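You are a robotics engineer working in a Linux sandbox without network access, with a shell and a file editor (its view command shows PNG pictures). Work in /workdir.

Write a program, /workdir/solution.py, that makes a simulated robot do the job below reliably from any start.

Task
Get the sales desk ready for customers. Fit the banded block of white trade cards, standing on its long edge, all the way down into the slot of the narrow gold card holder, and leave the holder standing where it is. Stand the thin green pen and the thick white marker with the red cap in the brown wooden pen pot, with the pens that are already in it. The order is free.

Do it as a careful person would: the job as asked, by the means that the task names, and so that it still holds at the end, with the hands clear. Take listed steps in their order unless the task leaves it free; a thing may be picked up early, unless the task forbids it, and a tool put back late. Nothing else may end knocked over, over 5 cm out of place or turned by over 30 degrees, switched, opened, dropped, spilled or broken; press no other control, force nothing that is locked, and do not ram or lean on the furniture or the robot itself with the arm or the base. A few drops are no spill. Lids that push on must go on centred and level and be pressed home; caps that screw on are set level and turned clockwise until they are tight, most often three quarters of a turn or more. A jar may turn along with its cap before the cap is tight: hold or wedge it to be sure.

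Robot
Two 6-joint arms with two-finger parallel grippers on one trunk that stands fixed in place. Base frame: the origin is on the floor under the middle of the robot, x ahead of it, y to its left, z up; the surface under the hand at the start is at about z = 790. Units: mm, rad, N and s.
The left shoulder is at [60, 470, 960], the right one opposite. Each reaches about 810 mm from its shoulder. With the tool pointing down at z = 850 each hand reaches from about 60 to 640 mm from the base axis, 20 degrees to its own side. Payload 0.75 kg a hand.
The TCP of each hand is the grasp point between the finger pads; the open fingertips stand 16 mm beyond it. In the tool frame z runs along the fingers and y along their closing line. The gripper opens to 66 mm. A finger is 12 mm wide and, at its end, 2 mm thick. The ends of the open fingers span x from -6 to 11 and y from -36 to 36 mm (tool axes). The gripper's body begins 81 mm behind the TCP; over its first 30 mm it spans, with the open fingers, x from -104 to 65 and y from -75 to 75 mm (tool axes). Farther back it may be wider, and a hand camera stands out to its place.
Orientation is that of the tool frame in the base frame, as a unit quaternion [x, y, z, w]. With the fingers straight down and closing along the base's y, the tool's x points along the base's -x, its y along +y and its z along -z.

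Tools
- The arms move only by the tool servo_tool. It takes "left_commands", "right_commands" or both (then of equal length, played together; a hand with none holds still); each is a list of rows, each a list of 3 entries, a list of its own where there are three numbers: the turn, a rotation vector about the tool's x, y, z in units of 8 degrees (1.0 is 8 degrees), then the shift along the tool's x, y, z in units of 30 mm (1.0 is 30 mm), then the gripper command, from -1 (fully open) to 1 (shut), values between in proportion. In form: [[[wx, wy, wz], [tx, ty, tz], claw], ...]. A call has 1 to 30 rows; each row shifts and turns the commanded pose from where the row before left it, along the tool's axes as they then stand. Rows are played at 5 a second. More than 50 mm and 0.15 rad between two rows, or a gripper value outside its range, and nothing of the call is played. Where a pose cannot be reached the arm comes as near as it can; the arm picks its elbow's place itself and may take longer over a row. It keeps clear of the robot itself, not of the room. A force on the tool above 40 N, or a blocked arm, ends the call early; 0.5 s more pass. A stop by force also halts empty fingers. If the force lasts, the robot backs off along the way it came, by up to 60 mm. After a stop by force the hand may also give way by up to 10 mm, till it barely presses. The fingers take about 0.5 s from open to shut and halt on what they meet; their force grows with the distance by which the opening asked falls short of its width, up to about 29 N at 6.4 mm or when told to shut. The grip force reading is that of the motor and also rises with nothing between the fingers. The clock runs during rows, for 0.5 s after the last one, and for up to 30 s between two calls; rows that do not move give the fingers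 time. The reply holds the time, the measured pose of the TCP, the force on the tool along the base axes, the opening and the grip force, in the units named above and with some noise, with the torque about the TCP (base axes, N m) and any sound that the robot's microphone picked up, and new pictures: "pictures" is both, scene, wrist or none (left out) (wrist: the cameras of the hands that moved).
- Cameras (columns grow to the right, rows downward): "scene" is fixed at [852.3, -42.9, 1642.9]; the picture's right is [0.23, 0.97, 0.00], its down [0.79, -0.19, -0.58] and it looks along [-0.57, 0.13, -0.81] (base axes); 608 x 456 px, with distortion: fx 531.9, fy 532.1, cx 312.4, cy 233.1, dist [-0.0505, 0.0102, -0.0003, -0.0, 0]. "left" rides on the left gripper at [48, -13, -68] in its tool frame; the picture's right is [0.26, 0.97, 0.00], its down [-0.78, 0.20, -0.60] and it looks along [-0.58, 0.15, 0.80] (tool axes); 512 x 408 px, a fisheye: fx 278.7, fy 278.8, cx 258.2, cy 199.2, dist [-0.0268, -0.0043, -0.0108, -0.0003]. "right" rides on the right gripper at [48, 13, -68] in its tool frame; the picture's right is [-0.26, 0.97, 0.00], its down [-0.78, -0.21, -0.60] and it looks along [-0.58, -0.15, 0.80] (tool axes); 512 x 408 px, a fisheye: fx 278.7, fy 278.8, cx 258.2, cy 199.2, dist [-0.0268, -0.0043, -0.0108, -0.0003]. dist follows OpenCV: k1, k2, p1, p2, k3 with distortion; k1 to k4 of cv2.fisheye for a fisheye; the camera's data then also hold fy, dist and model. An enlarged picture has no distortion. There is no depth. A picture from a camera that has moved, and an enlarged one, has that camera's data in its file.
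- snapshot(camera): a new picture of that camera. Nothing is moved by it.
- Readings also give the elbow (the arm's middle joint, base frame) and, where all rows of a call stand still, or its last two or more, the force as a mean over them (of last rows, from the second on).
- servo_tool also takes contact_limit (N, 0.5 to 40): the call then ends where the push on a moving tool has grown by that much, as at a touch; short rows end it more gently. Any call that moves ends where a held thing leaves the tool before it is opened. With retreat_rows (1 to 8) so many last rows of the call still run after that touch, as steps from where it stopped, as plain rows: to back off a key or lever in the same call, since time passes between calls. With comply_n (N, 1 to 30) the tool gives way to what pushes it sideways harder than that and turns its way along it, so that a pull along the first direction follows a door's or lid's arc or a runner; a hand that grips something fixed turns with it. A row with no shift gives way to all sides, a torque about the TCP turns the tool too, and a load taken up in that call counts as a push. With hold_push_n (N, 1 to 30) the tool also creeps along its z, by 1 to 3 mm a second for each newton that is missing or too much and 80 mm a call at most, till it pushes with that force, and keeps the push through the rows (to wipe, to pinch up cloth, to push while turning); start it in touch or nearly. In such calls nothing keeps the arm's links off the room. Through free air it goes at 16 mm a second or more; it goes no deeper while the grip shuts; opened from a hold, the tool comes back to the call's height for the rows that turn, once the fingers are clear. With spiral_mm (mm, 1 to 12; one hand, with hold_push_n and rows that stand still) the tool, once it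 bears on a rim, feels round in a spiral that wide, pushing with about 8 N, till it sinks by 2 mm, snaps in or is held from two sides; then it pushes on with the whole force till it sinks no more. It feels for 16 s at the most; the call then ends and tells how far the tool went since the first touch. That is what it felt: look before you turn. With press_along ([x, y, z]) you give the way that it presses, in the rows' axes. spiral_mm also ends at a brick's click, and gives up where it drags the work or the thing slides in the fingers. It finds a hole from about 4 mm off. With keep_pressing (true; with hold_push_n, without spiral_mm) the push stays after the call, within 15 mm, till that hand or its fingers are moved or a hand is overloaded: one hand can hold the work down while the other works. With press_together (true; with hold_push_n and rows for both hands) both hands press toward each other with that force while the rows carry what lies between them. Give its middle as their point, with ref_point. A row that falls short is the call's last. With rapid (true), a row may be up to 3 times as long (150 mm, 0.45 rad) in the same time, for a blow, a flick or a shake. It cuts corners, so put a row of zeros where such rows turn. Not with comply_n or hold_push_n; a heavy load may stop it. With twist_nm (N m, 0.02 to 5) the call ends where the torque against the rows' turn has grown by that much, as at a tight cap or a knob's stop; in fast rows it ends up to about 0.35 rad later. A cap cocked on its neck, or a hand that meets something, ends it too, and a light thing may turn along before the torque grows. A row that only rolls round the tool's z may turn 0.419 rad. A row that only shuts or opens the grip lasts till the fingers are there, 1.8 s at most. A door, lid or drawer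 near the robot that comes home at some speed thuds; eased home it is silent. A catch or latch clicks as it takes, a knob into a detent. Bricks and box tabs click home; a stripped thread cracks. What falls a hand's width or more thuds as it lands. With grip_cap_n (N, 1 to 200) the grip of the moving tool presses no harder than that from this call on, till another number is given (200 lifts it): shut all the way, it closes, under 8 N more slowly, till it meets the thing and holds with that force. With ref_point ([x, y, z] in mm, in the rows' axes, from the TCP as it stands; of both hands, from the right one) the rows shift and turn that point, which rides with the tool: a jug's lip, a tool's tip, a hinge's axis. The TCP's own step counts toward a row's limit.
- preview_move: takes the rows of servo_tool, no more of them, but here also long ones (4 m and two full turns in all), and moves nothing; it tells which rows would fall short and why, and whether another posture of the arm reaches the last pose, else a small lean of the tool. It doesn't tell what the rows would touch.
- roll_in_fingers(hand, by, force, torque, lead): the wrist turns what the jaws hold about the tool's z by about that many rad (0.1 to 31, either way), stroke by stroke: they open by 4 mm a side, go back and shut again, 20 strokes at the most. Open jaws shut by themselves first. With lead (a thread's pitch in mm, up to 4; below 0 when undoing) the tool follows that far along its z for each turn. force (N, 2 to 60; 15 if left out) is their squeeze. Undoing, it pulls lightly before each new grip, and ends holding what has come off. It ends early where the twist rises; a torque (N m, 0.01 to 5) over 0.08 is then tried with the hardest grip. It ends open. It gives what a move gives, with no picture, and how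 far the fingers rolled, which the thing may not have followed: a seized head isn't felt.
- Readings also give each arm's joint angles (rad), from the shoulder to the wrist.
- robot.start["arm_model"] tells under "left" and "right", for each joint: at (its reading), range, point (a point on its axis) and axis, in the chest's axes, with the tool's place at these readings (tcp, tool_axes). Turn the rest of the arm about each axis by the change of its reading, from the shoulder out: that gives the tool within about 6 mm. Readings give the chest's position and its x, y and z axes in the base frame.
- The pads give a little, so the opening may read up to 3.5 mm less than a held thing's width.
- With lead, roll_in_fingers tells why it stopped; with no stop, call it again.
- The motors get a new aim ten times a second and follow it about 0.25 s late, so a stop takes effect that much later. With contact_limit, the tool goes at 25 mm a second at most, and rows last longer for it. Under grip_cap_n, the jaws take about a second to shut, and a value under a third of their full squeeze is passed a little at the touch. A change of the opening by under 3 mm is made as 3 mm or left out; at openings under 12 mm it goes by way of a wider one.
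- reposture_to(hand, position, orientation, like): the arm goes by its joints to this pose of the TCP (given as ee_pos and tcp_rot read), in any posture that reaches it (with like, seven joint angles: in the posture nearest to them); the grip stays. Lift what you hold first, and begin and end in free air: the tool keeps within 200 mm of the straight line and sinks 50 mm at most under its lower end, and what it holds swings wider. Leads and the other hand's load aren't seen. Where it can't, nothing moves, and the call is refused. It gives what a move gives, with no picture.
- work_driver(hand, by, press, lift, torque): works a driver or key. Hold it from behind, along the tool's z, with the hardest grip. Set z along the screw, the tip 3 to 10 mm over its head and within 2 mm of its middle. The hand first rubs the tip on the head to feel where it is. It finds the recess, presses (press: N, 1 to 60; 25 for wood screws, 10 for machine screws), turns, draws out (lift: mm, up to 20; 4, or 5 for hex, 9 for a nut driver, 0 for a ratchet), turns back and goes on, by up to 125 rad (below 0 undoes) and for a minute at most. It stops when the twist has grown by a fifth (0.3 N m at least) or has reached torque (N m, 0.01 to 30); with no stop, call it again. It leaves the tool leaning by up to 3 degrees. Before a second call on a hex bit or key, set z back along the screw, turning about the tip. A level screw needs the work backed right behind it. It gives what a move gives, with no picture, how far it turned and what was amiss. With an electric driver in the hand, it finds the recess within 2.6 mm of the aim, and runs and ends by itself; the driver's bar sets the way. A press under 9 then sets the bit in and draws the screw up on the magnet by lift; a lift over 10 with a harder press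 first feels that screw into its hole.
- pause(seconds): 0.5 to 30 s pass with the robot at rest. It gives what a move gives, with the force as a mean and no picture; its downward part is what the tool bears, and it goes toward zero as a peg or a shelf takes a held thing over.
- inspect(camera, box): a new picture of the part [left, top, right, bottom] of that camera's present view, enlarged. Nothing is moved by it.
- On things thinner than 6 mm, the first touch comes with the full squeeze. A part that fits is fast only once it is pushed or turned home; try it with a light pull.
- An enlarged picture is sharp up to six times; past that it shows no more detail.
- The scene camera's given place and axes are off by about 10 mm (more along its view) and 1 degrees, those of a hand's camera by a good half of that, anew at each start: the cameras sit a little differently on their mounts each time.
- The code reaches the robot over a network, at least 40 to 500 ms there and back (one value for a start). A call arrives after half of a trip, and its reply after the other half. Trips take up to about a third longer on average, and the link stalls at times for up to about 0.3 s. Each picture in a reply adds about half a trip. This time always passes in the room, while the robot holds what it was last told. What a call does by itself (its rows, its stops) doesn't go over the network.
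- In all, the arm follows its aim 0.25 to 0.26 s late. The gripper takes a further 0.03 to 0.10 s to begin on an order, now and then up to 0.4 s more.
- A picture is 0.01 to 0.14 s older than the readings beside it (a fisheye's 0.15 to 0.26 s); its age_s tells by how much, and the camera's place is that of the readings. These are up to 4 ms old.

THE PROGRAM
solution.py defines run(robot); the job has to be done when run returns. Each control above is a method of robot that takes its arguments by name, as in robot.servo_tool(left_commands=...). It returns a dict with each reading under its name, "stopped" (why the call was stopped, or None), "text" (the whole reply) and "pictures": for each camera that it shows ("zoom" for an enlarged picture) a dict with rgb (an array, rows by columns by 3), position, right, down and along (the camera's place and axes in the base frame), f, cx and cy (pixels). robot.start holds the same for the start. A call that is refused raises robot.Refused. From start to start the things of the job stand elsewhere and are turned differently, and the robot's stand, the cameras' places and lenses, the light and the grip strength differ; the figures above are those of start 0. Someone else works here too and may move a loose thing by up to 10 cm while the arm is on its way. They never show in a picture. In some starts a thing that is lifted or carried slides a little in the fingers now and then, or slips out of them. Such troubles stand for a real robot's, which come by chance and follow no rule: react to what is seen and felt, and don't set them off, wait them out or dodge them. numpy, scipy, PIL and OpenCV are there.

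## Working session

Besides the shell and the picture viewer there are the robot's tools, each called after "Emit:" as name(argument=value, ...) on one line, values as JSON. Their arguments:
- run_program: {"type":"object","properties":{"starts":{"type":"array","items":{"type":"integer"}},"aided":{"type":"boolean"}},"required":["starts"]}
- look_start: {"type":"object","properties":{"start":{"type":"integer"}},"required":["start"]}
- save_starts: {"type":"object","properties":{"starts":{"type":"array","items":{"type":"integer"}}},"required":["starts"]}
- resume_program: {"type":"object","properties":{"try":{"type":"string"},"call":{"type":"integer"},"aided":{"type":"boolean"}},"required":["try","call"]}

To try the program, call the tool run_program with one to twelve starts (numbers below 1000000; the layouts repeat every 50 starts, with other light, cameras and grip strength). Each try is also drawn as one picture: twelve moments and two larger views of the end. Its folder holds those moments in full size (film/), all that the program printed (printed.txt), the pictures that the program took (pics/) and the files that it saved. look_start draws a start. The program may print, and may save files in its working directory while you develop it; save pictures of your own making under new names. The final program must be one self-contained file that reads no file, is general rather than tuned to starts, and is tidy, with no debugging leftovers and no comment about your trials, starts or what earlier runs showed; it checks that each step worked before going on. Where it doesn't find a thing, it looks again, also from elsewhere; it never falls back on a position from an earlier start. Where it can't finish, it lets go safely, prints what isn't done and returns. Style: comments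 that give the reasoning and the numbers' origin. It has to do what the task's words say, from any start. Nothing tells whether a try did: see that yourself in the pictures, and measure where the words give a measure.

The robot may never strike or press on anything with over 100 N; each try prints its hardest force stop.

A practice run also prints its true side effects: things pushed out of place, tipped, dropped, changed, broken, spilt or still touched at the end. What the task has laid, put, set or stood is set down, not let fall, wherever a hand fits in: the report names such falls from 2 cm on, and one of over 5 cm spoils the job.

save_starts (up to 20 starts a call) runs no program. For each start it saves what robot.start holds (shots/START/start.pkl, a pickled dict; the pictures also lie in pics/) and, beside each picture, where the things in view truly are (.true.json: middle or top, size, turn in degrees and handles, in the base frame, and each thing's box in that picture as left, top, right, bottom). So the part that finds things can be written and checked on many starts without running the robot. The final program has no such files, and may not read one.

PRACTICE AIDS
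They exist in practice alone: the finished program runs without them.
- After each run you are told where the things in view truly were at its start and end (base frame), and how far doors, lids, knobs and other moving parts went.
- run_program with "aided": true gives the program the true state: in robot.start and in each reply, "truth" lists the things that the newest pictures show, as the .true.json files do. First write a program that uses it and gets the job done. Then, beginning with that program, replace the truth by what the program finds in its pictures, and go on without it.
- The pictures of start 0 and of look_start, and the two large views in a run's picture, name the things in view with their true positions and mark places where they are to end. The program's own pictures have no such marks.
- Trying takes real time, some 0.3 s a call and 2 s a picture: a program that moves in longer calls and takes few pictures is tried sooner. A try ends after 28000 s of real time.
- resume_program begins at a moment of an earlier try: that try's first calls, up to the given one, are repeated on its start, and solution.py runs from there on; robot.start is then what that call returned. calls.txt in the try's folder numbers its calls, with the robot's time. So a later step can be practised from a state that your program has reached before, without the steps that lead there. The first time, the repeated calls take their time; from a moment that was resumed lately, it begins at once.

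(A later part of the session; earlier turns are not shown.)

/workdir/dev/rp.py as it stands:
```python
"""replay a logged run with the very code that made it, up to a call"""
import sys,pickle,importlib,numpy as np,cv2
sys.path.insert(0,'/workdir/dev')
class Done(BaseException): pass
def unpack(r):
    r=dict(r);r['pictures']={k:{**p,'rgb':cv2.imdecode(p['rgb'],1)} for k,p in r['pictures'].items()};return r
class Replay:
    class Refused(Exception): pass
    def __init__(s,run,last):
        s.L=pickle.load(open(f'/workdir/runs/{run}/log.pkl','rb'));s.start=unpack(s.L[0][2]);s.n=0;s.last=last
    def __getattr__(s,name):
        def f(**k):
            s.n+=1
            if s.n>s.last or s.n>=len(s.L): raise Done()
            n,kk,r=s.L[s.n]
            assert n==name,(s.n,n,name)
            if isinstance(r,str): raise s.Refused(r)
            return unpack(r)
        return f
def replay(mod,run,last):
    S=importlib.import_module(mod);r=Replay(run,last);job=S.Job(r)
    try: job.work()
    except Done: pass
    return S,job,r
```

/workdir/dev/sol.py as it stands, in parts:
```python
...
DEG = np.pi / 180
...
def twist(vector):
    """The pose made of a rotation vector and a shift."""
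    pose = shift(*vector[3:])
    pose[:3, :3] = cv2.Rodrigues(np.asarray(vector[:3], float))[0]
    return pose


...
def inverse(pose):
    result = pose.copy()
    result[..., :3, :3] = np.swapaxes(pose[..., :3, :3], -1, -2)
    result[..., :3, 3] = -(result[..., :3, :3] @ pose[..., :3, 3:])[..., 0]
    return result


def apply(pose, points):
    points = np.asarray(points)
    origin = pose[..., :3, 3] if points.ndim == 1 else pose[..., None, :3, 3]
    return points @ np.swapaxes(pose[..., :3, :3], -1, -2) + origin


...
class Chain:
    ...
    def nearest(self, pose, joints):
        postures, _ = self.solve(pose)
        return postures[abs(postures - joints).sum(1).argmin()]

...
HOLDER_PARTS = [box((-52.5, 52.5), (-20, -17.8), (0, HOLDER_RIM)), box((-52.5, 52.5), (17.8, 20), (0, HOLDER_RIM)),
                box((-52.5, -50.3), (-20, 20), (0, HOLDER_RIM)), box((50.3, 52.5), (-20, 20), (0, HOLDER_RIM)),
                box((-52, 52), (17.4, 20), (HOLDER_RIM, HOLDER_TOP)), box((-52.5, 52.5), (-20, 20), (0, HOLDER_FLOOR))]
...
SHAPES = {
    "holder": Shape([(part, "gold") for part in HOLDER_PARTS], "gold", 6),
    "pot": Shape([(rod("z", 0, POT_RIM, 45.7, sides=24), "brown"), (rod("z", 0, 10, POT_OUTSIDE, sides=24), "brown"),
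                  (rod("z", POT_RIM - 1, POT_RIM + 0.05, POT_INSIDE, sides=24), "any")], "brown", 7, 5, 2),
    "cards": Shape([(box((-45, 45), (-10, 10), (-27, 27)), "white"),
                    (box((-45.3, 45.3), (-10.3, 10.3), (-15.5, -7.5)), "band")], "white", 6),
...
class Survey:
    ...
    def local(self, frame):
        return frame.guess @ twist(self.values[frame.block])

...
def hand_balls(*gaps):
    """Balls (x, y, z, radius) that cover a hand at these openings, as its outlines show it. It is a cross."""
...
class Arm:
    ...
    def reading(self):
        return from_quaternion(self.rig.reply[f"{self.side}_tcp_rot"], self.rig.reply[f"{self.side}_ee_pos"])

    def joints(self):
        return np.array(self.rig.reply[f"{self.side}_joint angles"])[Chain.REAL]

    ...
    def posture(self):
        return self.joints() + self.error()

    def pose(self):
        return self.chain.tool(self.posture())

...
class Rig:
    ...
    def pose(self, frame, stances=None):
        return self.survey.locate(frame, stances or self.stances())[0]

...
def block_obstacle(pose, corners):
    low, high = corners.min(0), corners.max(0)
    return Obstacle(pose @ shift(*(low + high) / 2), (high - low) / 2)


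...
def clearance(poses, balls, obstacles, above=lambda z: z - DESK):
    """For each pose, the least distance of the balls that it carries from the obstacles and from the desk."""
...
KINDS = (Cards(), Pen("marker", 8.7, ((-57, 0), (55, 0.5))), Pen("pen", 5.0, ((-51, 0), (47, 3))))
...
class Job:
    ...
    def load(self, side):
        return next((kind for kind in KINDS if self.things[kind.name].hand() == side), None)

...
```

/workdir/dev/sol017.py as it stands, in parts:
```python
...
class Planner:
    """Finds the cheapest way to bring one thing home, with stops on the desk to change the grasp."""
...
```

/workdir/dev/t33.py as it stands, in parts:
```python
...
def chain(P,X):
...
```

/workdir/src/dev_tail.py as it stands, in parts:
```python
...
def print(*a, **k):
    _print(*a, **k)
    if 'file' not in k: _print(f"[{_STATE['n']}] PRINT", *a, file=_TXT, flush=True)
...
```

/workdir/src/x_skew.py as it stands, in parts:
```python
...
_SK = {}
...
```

```bash
cd /workdir && grep -v "hidden\|#[0-9]* \|off \[" runs/017_start82/dev.txt | cut -c1-200; grep "holder/" runs/017_start82/dev.txt | grep True | awk '{print $1,$2,$4,$0}' | sed 's/.*\(\[[0-9]* [0-9]*s\]\).*\(holder\/[a-z]*\).* at /\1 \2 /' | tail -n +8 | cut -c1-100
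```

```text
[11 23s] MONITOR [ 680. -205.] [-21.7   2. ]
[28 63s] MONITOR [ 680. -205.] [-12.3  -1.2]
[48 108s] MONITOR [ 680. -205.] [-9.1  5.8]
[48 108s] PREPARED spots 133 
[53 108s] PLAN cards 8.8 open 40 r 1.3 p[516. -89. 842.] tilt30 hd111 q[30. 79. 94.] | HOME r 7.5 p[450.  57. 845.] tilt34 hd31 q[ -18.   52. -118.]
[59 129s] grip right 40 -> 40.0
[61 132s] lowered right [ 0.4 -0.6  0.4] 0.4deg F [5.5, 2.9, 5.4] misses 0.7/1 0.7/0
[63 134s] grip right 0 -> 18.9
[64 138s] STOPPED servo_tool stopped in row 7 (right hand): the held thing left the tool; the commanded pose is now the measured one
[64] PRINT Setback: the right arm was stopped: stopped in row 7 (right hand): the held thing left the tool; the commanded pose is now the measured one.
[66 141s] grip right 22 -> 21.9
[77 156s] PLAN cards 9.5 open 40 r 2.0 p[523. -91. 842.] tilt30 hd112 q[30. 82. 93.] | HOME r 7.5 p[450.  58. 845.] tilt34 hd32 q[ -18.   52. -118.]
[83 179s] grip right 40 -> 40.0
[86 183s] lowered right [ 1.4 -0.2  1. ] 0.4deg F [31.3, 18.1, -2.6] misses 0.9/-4 1.3/2 1.4/1
[88 186s] grip right 0 -> 18.9
[97 201s] HELD cards gap 18.9 axis in tool [-79.9   0.  -60.2]
[97 201s] ONWARD True r 7.0 p[447.  58. 848.] tilt39 hd23 q[ -30.   50. -109.]
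[104 208s] HELD cards gap 18.9 axis in tool [-79.5   0.  -60.6]
[105 213s] lowered right [ 0.5 -0.8  0.4] 0.5deg F [2.7, 4.8, 4.2] misses 1.7/-1 1.0/0
[109 214s] HELD cards gap 18.9 axis in tool [-79.5   0.  -60.6]
[112 222s] lowered right [-0.9  0.4  1.3] 0.3deg F [2.2, 5.4, 6.0] misses 0.7/-0 0.7/-1 1.0/1
[114 224s] grip right 27 -> 27.0
[116 228s] LET GO cards [-0.9 -1.9 32.9]
[125 237s] VOTE seated 66.0 [ 0.   3.5 30. ] raised 35.0
[125 237s] IS_HOME cards True [ 0.   3.5 30. ]
[135 256s] POTPENS 12-21 111-114 192-204 291-294 339-339 doubt 2.357177734375
[135 256s] FORCED SKEW 30
[135 256s] PLAN marker 29.4 open 46 r 0.0 p[ 485. -198.  807.] tilt0 hd-38 q[-0. 67. 71.] | relay r 13.4 p[ 421. -183.  806.] tilt0 hd15 q[ -0.  62. 114.]
[141 276s] grip right 46 -> 47.0
[143 279s] lowered right [ 0.4  0.6 -0.4] 0.2deg F [7.3, 4.0, 9.0] misses 0.9/2 1.7/1 0.7/0 0.7/-0
[145 282s] grip right 0 -> 15.4
[150 288s] HELD marker gap 15.4 axis in tool [-100.    -0.2    2.6]
[154 296s] lowered right [-0.2  0.3 -0.6] 0.3deg F [3.3, 2.7, 6.2] misses 0.6/-0 1.4/-1 1.0/1 0.5/-1 0.7/-1
[156 299s] grip right 37 -> 37.5
[158 303s] LET GO marker False
[163 304s] POTPENS 12-21 111-114 192-204 291-294 339-339 doubt 2.32366943359375
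[163 304s] PLAN marker 6.5 open 37 l 2.5 p[ 402. -119.  803.] tilt45 hd-75 q[ 30.  27. 139.] | HOME l 4.1 p[579. 269. 942.] tilt45 hd-28 q[ 9. 46. -9.]
[171 331s] grip left 37 -> 37.0
[174 336s] lowered left [-0.8 -0.1  0.8] 0.4deg F [-2.3, 3.8, 8.4] misses 1.1/0 0.6/0 0.8/-1 1.1/-3 0.8/1
[176 339s] grip left 0 -> 15.7
[184 349s] HELD marker gap 15.4 axis in tool [64.3 -0.1 76.6]
[184 349s] ONWARD True l 1.2 p[580. 269. 935.] tilt40 hd-29 q[ 8. 53. -7.]
[191 356s] HELD marker gap 15.4 axis in tool [64.3 -0.1 76.6]
[194 365s] lowered left [ 0.3 -0.6 -0.2] 0.2deg F [2.4, -1.4, 6.8] misses 2.1/-2 0.8/1 1.1/1 0.7/-0
[198 366s] HELD marker gap 15.4 axis in tool [64.3 -0.1 76.5]
[206 381s] lowered left [ 0.6 -0.3  0.5] 0.2deg F [3.5, -1.3, 6.0] misses 1.0/2 0.5/-1 0.9/-2 0.6/1 0.4/-0 0.8/0 1.6/-0 0.7/1
[208 384s] grip left 24 -> 24.6
[210 388s] LET GO marker [11.1 22.5 77.9]
[217 394s] IS_HOME marker True [11.1 22.5 73.5]
[228 413s] POTPENS 18-27 111-114 195-207 276-285 doubt 2.109375
[228 413s] FORCED SKEW 45
[228 413s] PLAN pen 32.1 open 44 l 0.2 p[384. 139. 807.] tilt0 hd-34 q[-0. 61. 11.] | relay l 12.9 p[418. 148. 806.] tilt0 hd-45 q[  0.  64. -93.]
[234 430s] grip left 44 -> 43.7
[237 434s] lowered left [ 0.5 -0.9  0.8] 0.4deg F [1.8, -2.5, 5.2] misses 0.8/-0 1.0/2 1.4/0 0.9/0 1.0/1
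[239 437s] grip left 0 -> 8.4
[245 446s] HELD pen gap 8.4 axis in tool [100.    0.3   0.7]
[248 454s] lowered left [ 0.7 -0.3  0.6] 0.2deg F [3.6, -2.8, 5.9] misses 1.2/-0 1.5/0 1.4/0 0.8/1
[250 456s] grip left 30 -> 30.5
[252 461s] LET GO pen False
[259 462s] POTPENS 18-27 111-114 195-207 276-285 doubt 1.69921875
[259 462s] PLAN pen 5.9 open 30 l 2.6 p[381. 105. 805.] tilt30 hd45 q[-30.  74. -64.] | HOME l 3.4 p[533. 261. 931.] tilt65 hd-35 q[ 58.  17. -65.]
[263 475s] grip left 30 -> 30.5
[266 480s] lowered left [-0.5  0.3 -0.7] 0.2deg F [2.0, -3.3, 5.3] misses 0.3/-0 0.9/0 0.5/1 0.8/1 0.6/-1
[268 483s] grip left 0 -> 10.5
[270 490s] STOPPED servo_tool stopped in row 17 (left hand): the held thing left the tool; the commanded pose is now the measured one
[270] PRINT Setback: the left arm was stopped: stopped in row 17 (left hand): the held thing left the tool; the commanded pose is now the measured one.
[272 493s] grip left 22 -> 21.9
[274 493s] POTPENS 18-27 111-114 195-207 276-285 doubt 1.5966796875
[281 505s] hunt failed pen scene
[283 505s] PLAN pen 9.9 open 30 l 6.2 p[446. 123. 808.] tilt30 hd-23 q[-25.  28.  42.] | HOME l 3.7 p[531. 262. 921.] tilt65 hd-35 q[ 64.  17. 109.]
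[289 519s] grip left 30 -> 30.0
[293 525s] lowered left [0.8 1.1 0.9] 0.3deg F [0.2, -0.9, 9.8] misses 0.6/1 2.1/3 0.7/-2 0.4/-2 1.3/1
[295 528s] grip left 0 -> 7.8
[304 540s] HELD pen gap 7.8 axis in tool [ 87.5   1.2 -48.5]
[307 548s] lowered left [-0.5  0.  -1.3] 0.3deg F [-0.2, -1.9, 4.7] misses 0.2/-0 0.7/-1 0.9/1 0.5/-1
[311 550s] HELD pen gap 7.8 axis in tool [ 86.8   0.2 -49.6]
[318 564s] lowered left [ 0.7  1.5 -1.7] 0.3deg F [3.4, 0.6, 6.3] misses 0.9/-1 0.2/0 0.6/0 0.9/-0 0.4/1 0.9/1 1.7/-2
[320 566s] grip left 17 -> 17.0
[322 570s] LET GO pen [-23.2  12.5  79.4]
[330 581s] IS_HOME pen True [-23.2  12.5  77. ]
[338 588s] VOTE seated 64.0 [ 0.  7. 30.] raised 48.0
[338 588s] IS_HOME cards True [ 0.  7. 30.]
[344 597s] IS_HOME marker True [11.1 22.5 73.5]
[346] PRINT Done and seen: cards in the holder.
[346] PRINT Done and seen: marker in the pot.
[346] PRINT Done and seen: pen in the pot.
[346 605s] END real 1635 cpu 80 MB 306
[42 98s] holder/right [474.  71. 817.] yaw 8 err [ 6.4 -6.8  0.1]
[47 108s] holder/right [474.  71. 817.] yaw 8 err [ 6.3 -7.2  0.1]
[49 108s] holder/scene [474.  71. 817.] yaw 7 err [ 6.3 -7.3  0.1]
[67 141s] holder/scene [475.  72. 817.] yaw 8 err [ 6.9 -6.5  0. ]
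[93 201s] holder/scene [475.  71. 817.] yaw 8 err [ 6.7 -6.5  0. ]
[94 201s] holder/left [475.  71. 817.] yaw 8 err [ 6.9 -6.9 -0. ]
[100 208s] holder/scene [475.  70. 817.] yaw 8 err [ 6.8 -7.8  0. ]
[101 208s] holder/left [475.  70. 817.] yaw 8 err [ 6.9 -7.9 -0. ]
[120 237s] holder/scene [475.  70. 817.] yaw 8 err [ 7.  -7.6  0. ]
[121 237s] holder/left [475.  70. 817.] yaw 8 err [ 7.1 -7.5 -0. ]
[122 237s] holder/right [476.  71. 817.] yaw 8 err [ 7.5 -7.2 -0. ]
[126 237s] holder/scene [476.  71. 817.] yaw 8 err [ 7.6 -7.2 -0. ]
[160 304s] holder/scene [475.  72. 817.] yaw 8 err [ 6.7 -6.4  0. ]
[218 394s] holder/scene [474.  72. 817.] yaw 8 err [ 6.1 -6.3 -0. ]
[257 462s] holder/scene [581. 108. 817.] yaw -85 err [ 7.3 -6.9  0.2]
[273 493s] holder/scene [581. 108. 817.] yaw -84 err [ 7.  -6.8  0.2]
[333 588s] holder/scene [581. 108. 817.] yaw -85 err [ 7.1 -6.9  0.2]
[334 588s] holder/left [581. 108. 817.] yaw -85 err [ 7.2 -6.9  0.2]
[335 588s] holder/right [582. 107. 818.] yaw -85 err [ 7.5 -7.7  0.8]
```

View /workdir/runs/017_start82/film.png

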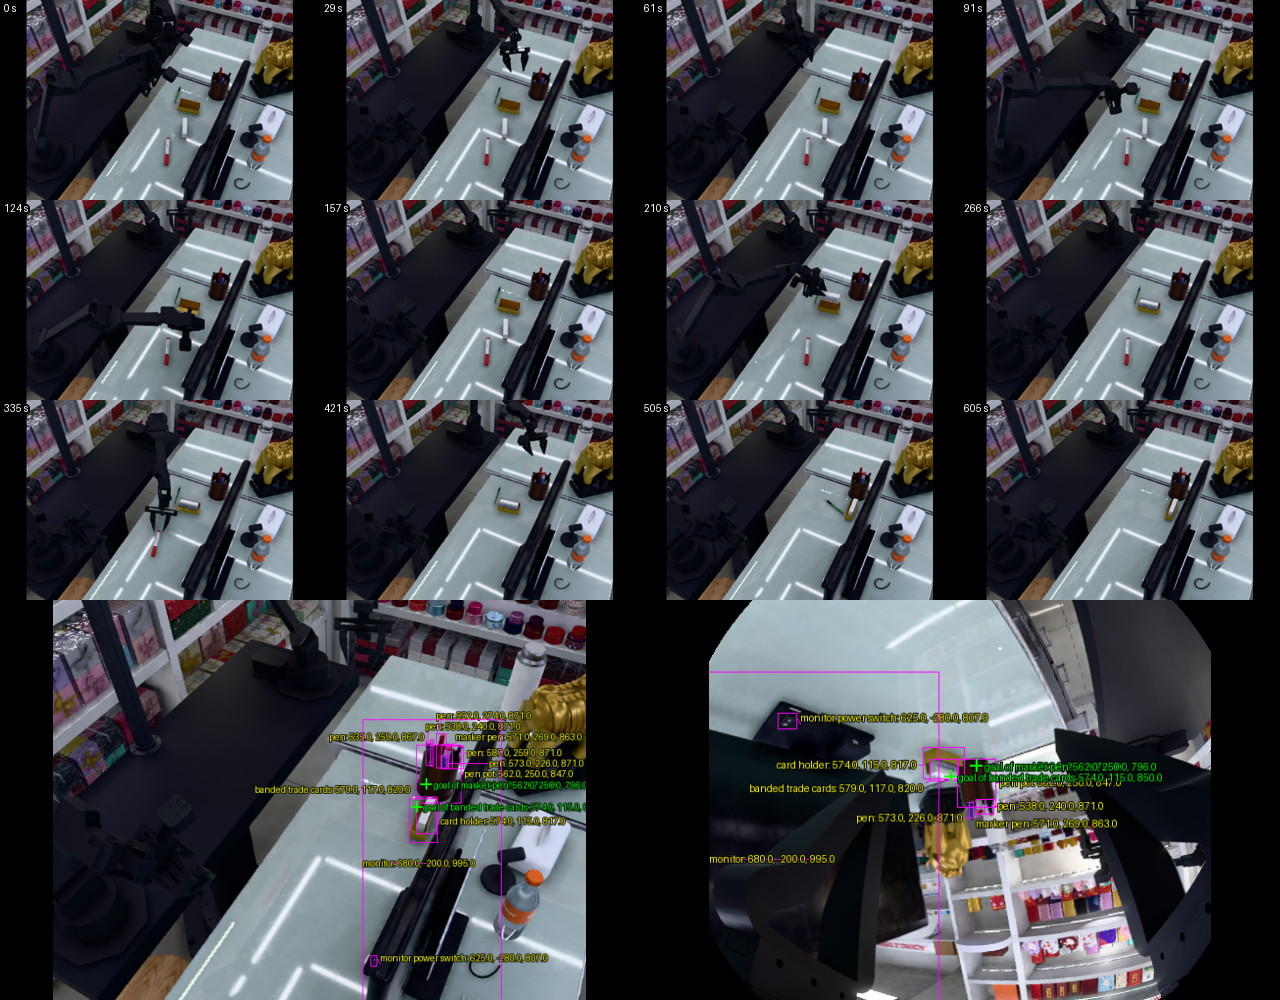

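```bash
cd /workdir && awk -F'[][ ]' '$2>=226 && $2<=258' runs/017_start82/dev.txt | cut -c1-170; cat > dev/t43.py <<'EOF'
import pickle,numpy as np,sys
np.set_printoptions(precision=0,suppress=True,linewidth=200)
L=pickle.load(open(f'/workdir/runs/{sys.argv[1]}/log.pkl','rb'))
for i in range(int(sys.argv[2]),int(sys.argv[3])):
    n,k,r=L[i]
    h=[t for t in (r.get('truth') or []) if t['name']=='card holder'] if r['pictures'] else []
    s='left' if 'left_commands' in k or k.get('hand')=='left' else 'right' if 'right_commands' in k or k.get('hand')=='right' else None
    print(i,n,k.get('camera',''),r.get('t'),s and (s,len(k.get(s+'_commands',[])),np.array(r[s+'_ee_pos']),np.degrees(r[s+'_joint angles']),np.array(r[s+'_ft_force'])),h and (h[0]['centre'],h[0].get('yaw')))
EOF
python3 dev/t43.py 017_start82 227 258 | sed 's/array//g' | cut -c1-200
```

```text
[228 413s] #85 pot/left True q 0.75/0.82/0.98 mv 3,0 sg 1.7 sh 0.85 n 99 res 5 f60 at [570. 241. 848.] yaw -0 err [ 7.3 -9.2  1.1]
[228 413s] POTPENS 18-27 111-114 195-207 276-285 doubt 2.109375
[228 413s] FORCED SKEW 45
[228 413s] PLAN pen 32.1 open 44 l 0.2 p[384. 139. 807.] tilt0 hd-34 q[-0. 61. 11.] | relay l 12.9 p[418. 148. 806.] tilt0 hd-45 q[  0.  64. -93.]
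[233 428s] #86 pen/left True q 0.91/0.88/0.98 mv 2,0 sg 1.4 sh 1.00 n 96 res 6 f78 at [382. 141. 795.] yaw 101 err [ 6.5 -6.2 -0.2]
[234 430s] grip left 44 -> 43.7
[237 434s] lowered left [ 0.5 -0.9  0.8] 0.4deg F [1.8, -2.5, 5.2] misses 0.8/-0 1.0/2 1.4/0 0.9/0 1.0/1
[239 437s] grip left 0 -> 8.4
[243 446s] #87 pen/left True q 0.81/0.68/0.81 mv 0,-1 sg 3.0 sh 0.96 n 70 res 0 f420 at [422. 152. 839.] yaw 45 err [ 8.5 -4.7  0.5]
[244 446s] #88 pen/scene True q 0.65/0.66/0.43 mv 2,0 sg 1.5 sh 0.95 n 41 res 2 f420 at [421. 151. 838.] yaw 45 err [ 7.6 -5.7 -0.1]
[245 446s] #89 pen/right True q 0.66/0.62/0.84 mv 7,2 sg 3.5 sh 0.95 n 74 res 5 f420 at [421. 152. 838.] yaw 45 err [ 7.8 -5.2 -0.4]
[245 446s] HELD pen gap 8.4 axis in tool [100.    0.3   0.7]
[248 454s] lowered left [ 0.7 -0.3  0.6] 0.2deg F [3.6, -2.8, 5.9] misses 1.2/-0 1.5/0 1.4/0 0.8/1
[250 456s] grip left 30 -> 30.5
[252 461s] LET GO pen False
[254 462s] #90 holder/scene False q -0.60/-0.60/0.55 mv 16,-5 
[256 462s] #91 holder/scene None q 0.53/0.53/1.00 mv 2,2 
[257 462s] #92 holder/scene True q 0.68/0.71/1.00 mv 1,-1 sg 60.0 sh 0.74 n 247 res 3 f438 at [581. 108. 817.] yaw -85 err [ 7.3 -6.9  0.2]
[258 462s] #93 pot/scene True q 0.70/0.73/0.99 mv 1,0 sg 1.0 sh 0.70 n 87 res 2 f60 at [571. 240. 848.] yaw -0 err [ 8.1 -9.5  1.1]
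227 servo_tool  412.9 ('left', 1, ([497., 364., 958.]), ([ 14.,   6.,   0., 105.,  -3.,  45., -78.]), ([-1., -0., -3.])) []
228 snapshot left None None ([468.0, 78.0, 817.0], 9.0)
229 servo_tool  420.6 ('right', 5, ([ 289., -356., 1045.]), ([ -7., -27.,   0., 130.,  46.,  80., -96.]), ([-9.,  2., -5.])) []
230 servo_tool  425.1 ('left', 18, ([382., 157., 846.]), ([45., 30.,  0., 89., -2., 66., 14.]), ([-11.,  12.,  -0.])) []
231 servo_tool  426.4 ('left', 1, ([382., 156., 846.]), ([45., 30.,  0., 89., -2., 66., 14.]), ([ 3., -3., -2.])) []
232 servo_tool  427.5 ('right', 1, ([ 291., -356., 1046.]), ([ -7., -27.,   0., 130.,  46.,  80., -96.]), ([ 6., -2.,  3.])) []
233 snapshot left None None ([468.0, 78.0, 817.0], 9.0)
234 servo_tool  429.5 ('left', 2, ([382., 156., 846.]), ([45., 30.,  0., 89., -2., 65., 14.]), ([-1.,  2., -2.])) []
235 servo_tool  431.0 ('left', 3, ([383., 155., 833.]), ([45., 32.,  0., 89., -2., 64., 14.]), ([ 3., -2.,  6.])) []
236 servo_tool  432.6 ('left', 4, ([383., 156., 819.]), ([45., 32.,  0., 90., -2., 61., 14.]), ([ 2., -2.,  5.])) []
237 servo_tool  434.3 ('left', 4, ([381., 155., 805.]), ([45., 34.,  0., 91., -1., 58., 13.]), ([ 2., -2.,  5.])) []
238 servo_tool  435.4 ('left', 1, ([381., 155., 805.]), ([45., 34.,  0., 91., -1., 58., 13.]), ([ 2., -2., -2.])) []
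239 servo_tool  436.8 ('left', 2, ([381., 155., 805.]), ([45., 34.,  0., 91., -1., 58., 13.]), ([-0.,  1.,  0.])) []
240 servo_tool  439.3 ('left', 8, ([381., 156., 849.]), ([45., 29.,  0., 90., -1., 65., 13.]), ([-1.,  0., -8.])) []
241 servo_tool  445.5 ('left', 26, ([414., 166., 848.]), ([ 41.,  33.,   0.,  83.,  -1.,  69., -91.]), ([-14.,  11.,   2.])) []
242 servo_tool  446.5 ('left', 1, ([414., 165., 848.]), ([ 41.,  33.,   0.,  83.,  -1.,  68., -91.]), ([ 2., -1., -1.])) []
243 snapshot left None None ([574.0, 115.0, 817.0], -84.0)
244 inspect scene None None ([574.0, 115.0, 817.0], -84.0)
245 inspect right None None ([574.0, 115.0, 817.0], -84.0)
246 servo_tool  450.6 ('left', 4, ([414., 163., 834.]), ([ 41.,  34.,   0.,  84.,  -1.,  66., -91.]), ([ 3., -2.,  5.])) []
247 servo_tool  452.3 ('left', 4, ([415., 163., 820.]), ([ 41.,  36.,   0.,  84.,  -1.,  64., -91.]), ([ 2., -3.,  4.])) []
248 servo_tool  454.0 ('left', 4, ([415., 164., 806.]), ([ 41.,  37.,   0.,  85.,  -1.,  62., -91.]), ([ 4., -3.,  6.])) []
249 servo_tool  455.0 ('left', 1, ([414., 164., 805.]), ([ 41.,  37.,   0.,  85.,  -1.,  62., -91.]), ([-5.,  3., -2.])) []
250 servo_tool  456.5 ('left', 2, ([414., 164., 806.]), ([ 41.,  37.,   0.,  85.,  -1.,  62., -91.]), ([-5.,  3., -2.])) []
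251 servo_tool  459.0 ('left', 8, ([414., 164., 850.]), ([ 41.,  33.,   0.,  83.,  -1.,  68., -91.]), ([-0.,  1., -8.])) []
252 servo_tool  461.0 ('left', 5, ([414., 164., 880.]), ([ 41.,  30.,   0.,  81.,  -1.,  73., -91.]), ([ 2., -2., -7.])) []
253 servo_tool  462.1 ('left', 1, ([414., 164., 882.]), ([ 41.,  30.,   0.,  81.,  -1.,  73., -91.]), ([-4.,  3., -1.])) []
254 inspect scene None None ([574.0, 115.0, 817.0], -84.0)
255 snapshot scene None None ([574.0, 115.0, 817.0], -84.0)
256 inspect scene None None ([574.0, 115.0, 817.0], -84.0)
257 inspect scene None None ([574.0, 115.0, 817.0], -84.0)
```

```bash
cd /workdir/dev && cat > t44.py <<'EOF'
from rp import *
np.set_printoptions(precision=0,suppress=True,linewidth=200)
S,job,r=replay('sol017','017_start82',240)
for n in dir(S): globals()[n]=getattr(S,n) if not n.startswith('__') else globals().get(n)
arm=job.arms['left'];print('posture',np.degrees(arm.posture()))
k=r.L[241][1]['left_commands'];T=arm.reading()
held=job.survey.local(job.things['pen'].frame);H=job.scout.pose('holder')
O=[block_obstacle(H,c) for c in HOLDER_PARTS[:5]]+[block_obstacle(job.scout.pose('cards'),SHAPES['cards'].corners)]
D=arm.pose()@inverse(T)
q=arm.joints()
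for w,t,c in k:
    T=T@twist(np.r_[np.array(w)*8*DEG,np.array(t)*30]);q=arm.chain.nearest(T,q);P=D@T
    print(P[:3,3],np.degrees(q),'pen',clearance((P@held)[None],KINDS[2].balls,O,lambda z:z),'hand',clearance(P[None],hand_balls(8),O,lambda z:z),apply(P@held,[[-71,0,0],[71,0,0]]).ravel())
print(H[:3,3],job.scout.pose('cards')[:3,3])
print(r.L[241][2]['text'])
ims=[unpack(r.L[i][2])['pictures'] for i in (233,243)]
cv2.imwrite('m.png',np.hstack([cv2.resize(list(p.values())[0]['rgb'][...,::-1],None,fx=1.3,fy=1.3) for p in ims]))
EOF
OMP_NUM_THREADS=1 timeout 500 python3 t44.py 2>&1 | cut -c1-220
```

```text
Setback: the right arm was stopped: stopped in row 7 (right hand): the held thing left the tool; the commanded pose is now the measured one.
Traceback (most recent call last):
  File "/workdir/dev/t44.py", line 3, in <module>
    S,job,r=replay('sol017','017_start82',240)
            ~~~~~~^^^^^^^^^^^^^^^^^^^^^^^^^^^^
  File "/workdir/dev/rp.py", line 22, in replay
    try: job.work()
         ~~~~~~~~^^
  File "/workdir/dev/sol017.py", line 2016, in work
    self.attempt(self.advance, kind)
    ~~~~~~~~~~~~^^^^^^^^^^^^^^^^^^^^
  File "/workdir/dev/sol017.py", line 1977, in attempt
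    step(*arguments)
    ~~~~^^^^^^^^^^^^
  File "/workdir/dev/sol017.py", line 1991, in advance
    self.put(kind, None if self.things[kind.name].hand() else self.pick(kind))
                                                              ~~~~~~~~~^^^^^^
  File "/workdir/dev/sol017.py", line 1803, in pick
    self.go(side, plan.pick.posture, careful=False)
    ~~~~~~~^^^^^^^^^^^^^^^^^^^^^^^^^^^^^^^^^^^^^^^^
  File "/workdir/dev/sol017.py", line 1655, in go
    arm.travel(find_route(arm, posture, balls, self.obstacles(side, careful)))
    ~~~~~~~~~~^^^^^^^^^^^^^^^^^^^^^^^^^^^^^^^^^^^^^^^^^^^^^^^^^^^^^^^^^^^^^^^^
  File "/workdir/dev/sol017.py", line 835, in travel
    self.follow(resample(self.chain, [self.posture(), *postures]), 0.8, np.inf)
    ~~~~~~~~~~~^^^^^^^^^^^^^^^^^^^^^^^^^^^^^^^^^^^^^^^^^^^^^^^^^^^^^^^^^^^^^^^^
  File "/workdir/dev/sol017.py", line 829, in follow
    self.rig.call("reposture_to", hand=self.side, position=self.aim[:3, 3].tolist(),
    ~~~~~~~~~~~~~^^^^^^^^^^^^^^^^^^^^^^^^^^^^^^^^^^^^^^^^^^^^^^^^^^^^^^^^^^^^^^^^^^^
  File "/workdir/dev/sol017.py", line 897, in call
    reply = getattr(self.robot, name)(**arguments)
  File "/workdir/dev/rp.py", line 16, in f
    assert n==name,(s.n,n,name)
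           ^^^^^^^
AssertionError: (138, 'servo_tool', 'reposture_to')
```

View /workdir/dev/m.png

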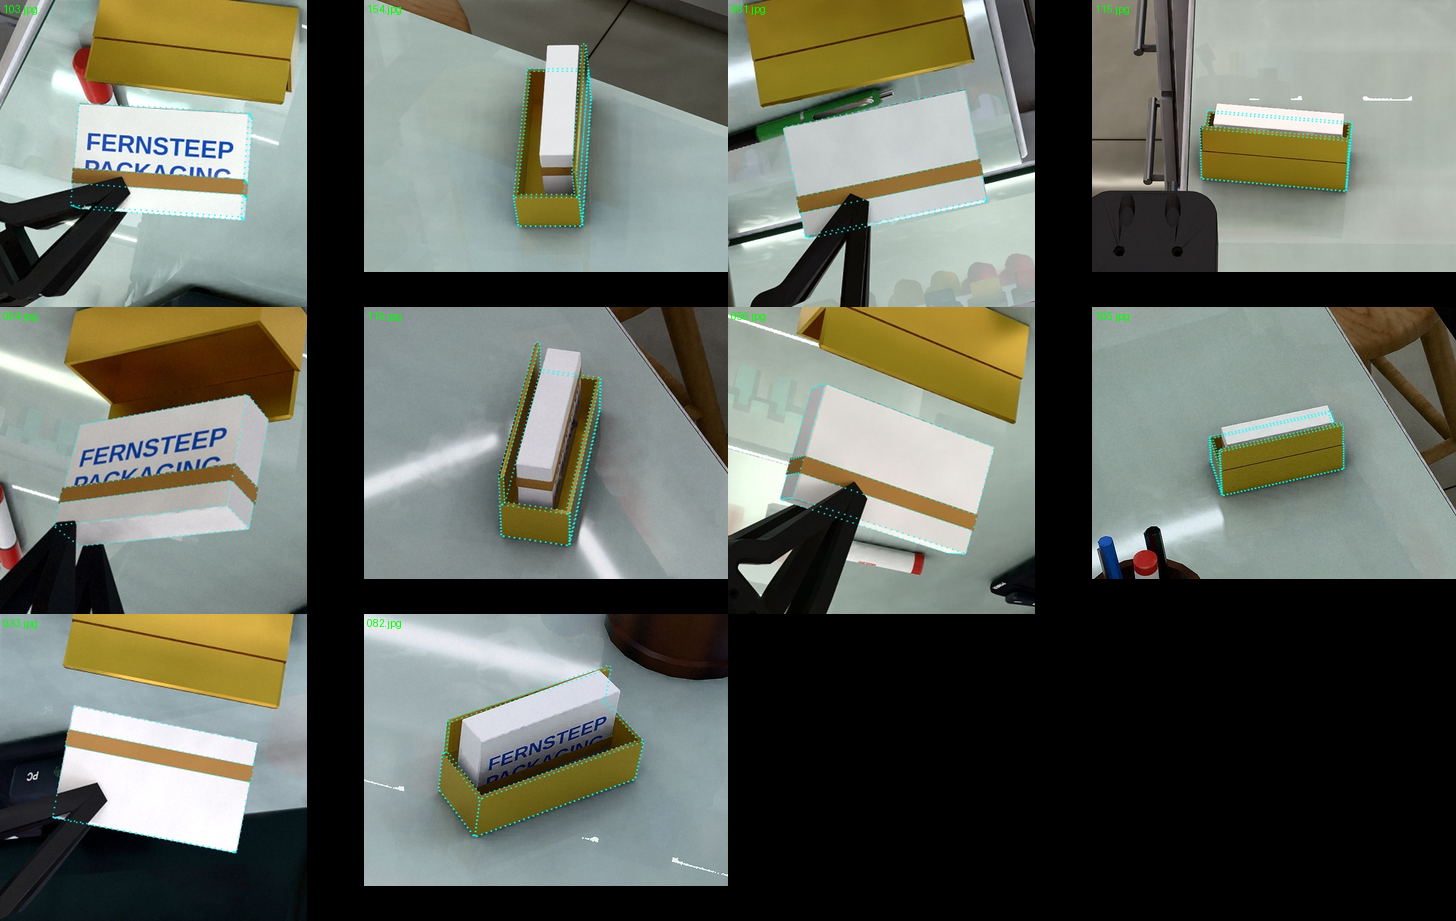

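```bash
cd /workdir/dev && cat > t44.py <<'EOF'
from rp import *
import sol017 as S
from sol017 import *
np.set_printoptions(precision=0,suppress=True,linewidth=200)
_plain=Planner.pick;_SK={'pen':45,'marker':30}
def _skewed(self,pose):
    s=_SK.pop(self.kind.name,None)
    if s:
        keep,S.SKEWS=S.SKEWS,(s,-s)
        try: return _plain(self,pose)
        finally: S.SKEWS=keep
    return _plain(self,pose)
Planner.pick=_skewed
_fr=S.find_route
def fr(arm,goal,balls,O):
    global LASTR
    r=_fr(arm,goal,balls,O);LASTR=(arm.posture(),r,balls,O);return r
S.find_route=fr
_,job,r=replay('sol017','017_start82',240)
arm=job.arms['left'];print('route',np.degrees(LASTR[0]),np.degrees(LASTR[1]))
k=r.L[241][1]['left_commands'];T=arm.reading()
held=job.survey.local(job.things['pen'].frame);H=job.scout.pose('holder')
O=[block_obstacle(H,c) for c in HOLDER_PARTS[:5]]+[block_obstacle(job.scout.pose('cards'),SHAPES['cards'].corners)]
D=arm.pose()@inverse(T)
q=arm.joints()
for w,t,c in k:
    T=T@twist(np.r_[np.array(w)*8*DEG,np.array(t)*30]);q=arm.chain.nearest(T,q);P=D@T
    print(P[:3,3],np.degrees(q),'pen',clearance((P@held)[None],KINDS[2].balls,O,lambda z:z),'hand',clearance(P[None],hand_balls(8),O,lambda z:z),apply(P@held,[[-71,0,0],[71,0,0]]).ravel())
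print(H[:3,3],job.scout.pose('cards')[:3,3])
print(r.L[241][2]['text'])
ims=[unpack(r.L[i][2])['pictures'] for i in (233,243)]
cv2.imwrite('m44.png',np.hstack([cv2.resize(list(p.values())[0]['rgb'][...,::-1],None,fx=1.3,fy=1.3) for p in ims]))
EOF
OMP_NUM_THREADS=1 timeout 500 python3 t44.py 2>&1 | cut -c1-220
```

```text
Setback: the right arm was stopped: stopped in row 7 (right hand): the held thing left the tool; the commanded pose is now the measured one.
route [46. 29. 90.  0. 61. 11.] [[ 46.  23.  93.   0.  61.  11.]
 [ 42.  27.  86.   0.  64. -93.]
 [ 42.  32.  83.   0.  64. -93.]]
[380. 142. 847.] [45. 29. 91. -1. 64. 13.] pen [15.] hand [40.] [435. 103. 836. 319. 185. 836.]
[378. 143. 856.] [45. 27. 92. -1. 64. 13.] pen [17.] hand [40.] [433. 105. 846. 317. 186. 844.]
[375. 146. 869.] [45. 25. 93. -1. 64. 13.] pen [24.] hand [40.] [431. 108. 860. 314. 188. 855.]
[372. 147. 878.] [45. 23. 94. -1. 64. 13.] pen [31.] hand [40.] [428. 109. 870. 311. 190. 863.]
[376. 147. 864.] [45. 26. 93. -1. 64. 11.] pen [21.] hand [40.] [430. 107. 854. 316. 192. 851.]
[376. 148. 864.] [45. 26. 92. -1. 64.  7.] pen [19.] hand [40.] [428. 105. 854. 319. 196. 851.]
[378. 148. 864.] [44. 26. 92. -1. 65.  2.] pen [16.] hand [40.] [425. 101. 854. 326. 201. 851.]
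[380. 149. 864.] [44. 26. 92. -1. 65. -4.] pen [13.] hand [40.] [422.  96. 854. 334. 207. 851.]
[382. 149. 865.] [ 44.  26.  91.  -1.  65. -11.] pen [11.] hand [40.] [419.  92. 854. 342. 212. 852.]
[385. 149. 865.] [ 44.  27.  91.  -1.  65. -17.] pen [11.] hand [40.] [414.  89. 855. 351. 216. 852.]
[387. 150. 865.] [ 44.  27.  91.  -1.  66. -23.] pen [12.] hand [40.] [410.  87. 855. 361. 220. 852.]
[389. 150. 865.] [ 43.  27.  90.  -1.  66. -30.] pen [14.] hand [40.] [405.  85. 855. 370. 223. 852.]
[391. 151. 865.] [ 43.  27.  90.  -1.  66. -36.] pen [18.] hand [40.] [400.  84. 855. 380. 225. 852.]
[393. 151. 865.] [ 43.  27.  89.  -1.  66. -42.] pen [22.] hand [40.] [396.  84. 855. 390. 226. 853.]
[395. 151. 865.] [ 43.  28.  89.  -1.  66. -48.] pen [26.] hand [40.] [390.  85. 855. 400. 226. 853.]
[397. 152. 866.] [ 42.  28.  89.  -1.  67. -55.] pen [30.] hand [40.] [386.  86. 855. 410. 226. 853.]
[399. 152. 866.] [ 42.  28.  88.  -1.  67. -61.] pen [35.] hand [40.] [381.  88. 855. 420. 224. 853.]
[401. 153. 866.] [ 42.  28.  88.  -1.  67. -67.] pen [39.] hand [40.] [376.  91. 855. 430. 222. 854.]
[403. 153. 866.] [ 42.  29.  87.  -1.  67. -74.] pen [40.] hand [40.] [372.  94. 855. 439. 219. 854.]
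[406. 154. 866.] [ 42.  29.  87.  -1.  68. -80.] pen [40.] hand [40.] [368.  99. 855. 448. 216. 854.]
[408. 155. 866.] [ 41.  29.  87.  -1.  68. -85.] pen [40.] hand [40.] [365. 104. 855. 456. 213. 855.]
[409. 156. 866.] [ 41.  29.  86.  -1.  68. -89.] pen [40.] hand [40.] [364. 107. 855. 461. 210. 855.]
[410. 156. 866.] [ 41.  29.  86.  -1.  68. -91.] pen [40.] hand [40.] [363. 108. 855. 463. 209. 855.]
[412. 154. 857.] [ 41.  31.  85.  -1.  68. -91.] pen [40.] hand [40.] [364. 107. 845. 465. 207. 845.]
[414. 152. 843.] [ 41.  33.  84.  -1.  68. -91.] pen [40.] hand [40.] [366. 104. 831. 467. 205. 831.]
[415. 150. 833.] [ 41.  35.  83.  -1.  68. -91.] pen [40.] hand [40.] [367. 103. 821. 468. 203. 821.]
[474.  72. 790.] [475.  74. 820.]
t: 445.5
left_ee_pos: [413.5, 165.5, 847.9]
left_tcp_rot: [0.916, 0.4, -0.01, -0.04]
left_ft_force: [-13.5, 10.8, 1.9]
left_ft_torque: [-0.02, 0.07, 0.01]
left_finger_gap: 8.4
left_grip_force: 32.9
left_joint angles: [0.717, 0.576, 0.0, 1.45, -0.019, 1.196, -1.595]
left_elbow: [221.1, 329.8, 1179.1]
right_ee_pos: [289.4, -356.6, 1044.7]
right_tcp_rot: [-0.582, 0.716, 0.257, 0.288]
right_ft_force: [3.0, -0.6, -0.2]
right_ft_torque: [0.08, 0.08, -0.01]
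right_finger_gap: 65.6
right_grip_force: 0.1
right_joint angles: [-0.129, -0.471, 0.0, 2.276, 0.808, 1.388, -1.672]
right_elbow: [-22.0, -458.9, 1253.8]
left joints allow a turn about the tool's z of: [1.396, -4.538]
chest position: [0.1, 0.1, 960.0]
chest axes: [[1.0, 0.0, 0.0], [0.0, 1.0, 0.0], [0.0, 0.0, 1.0]]
```

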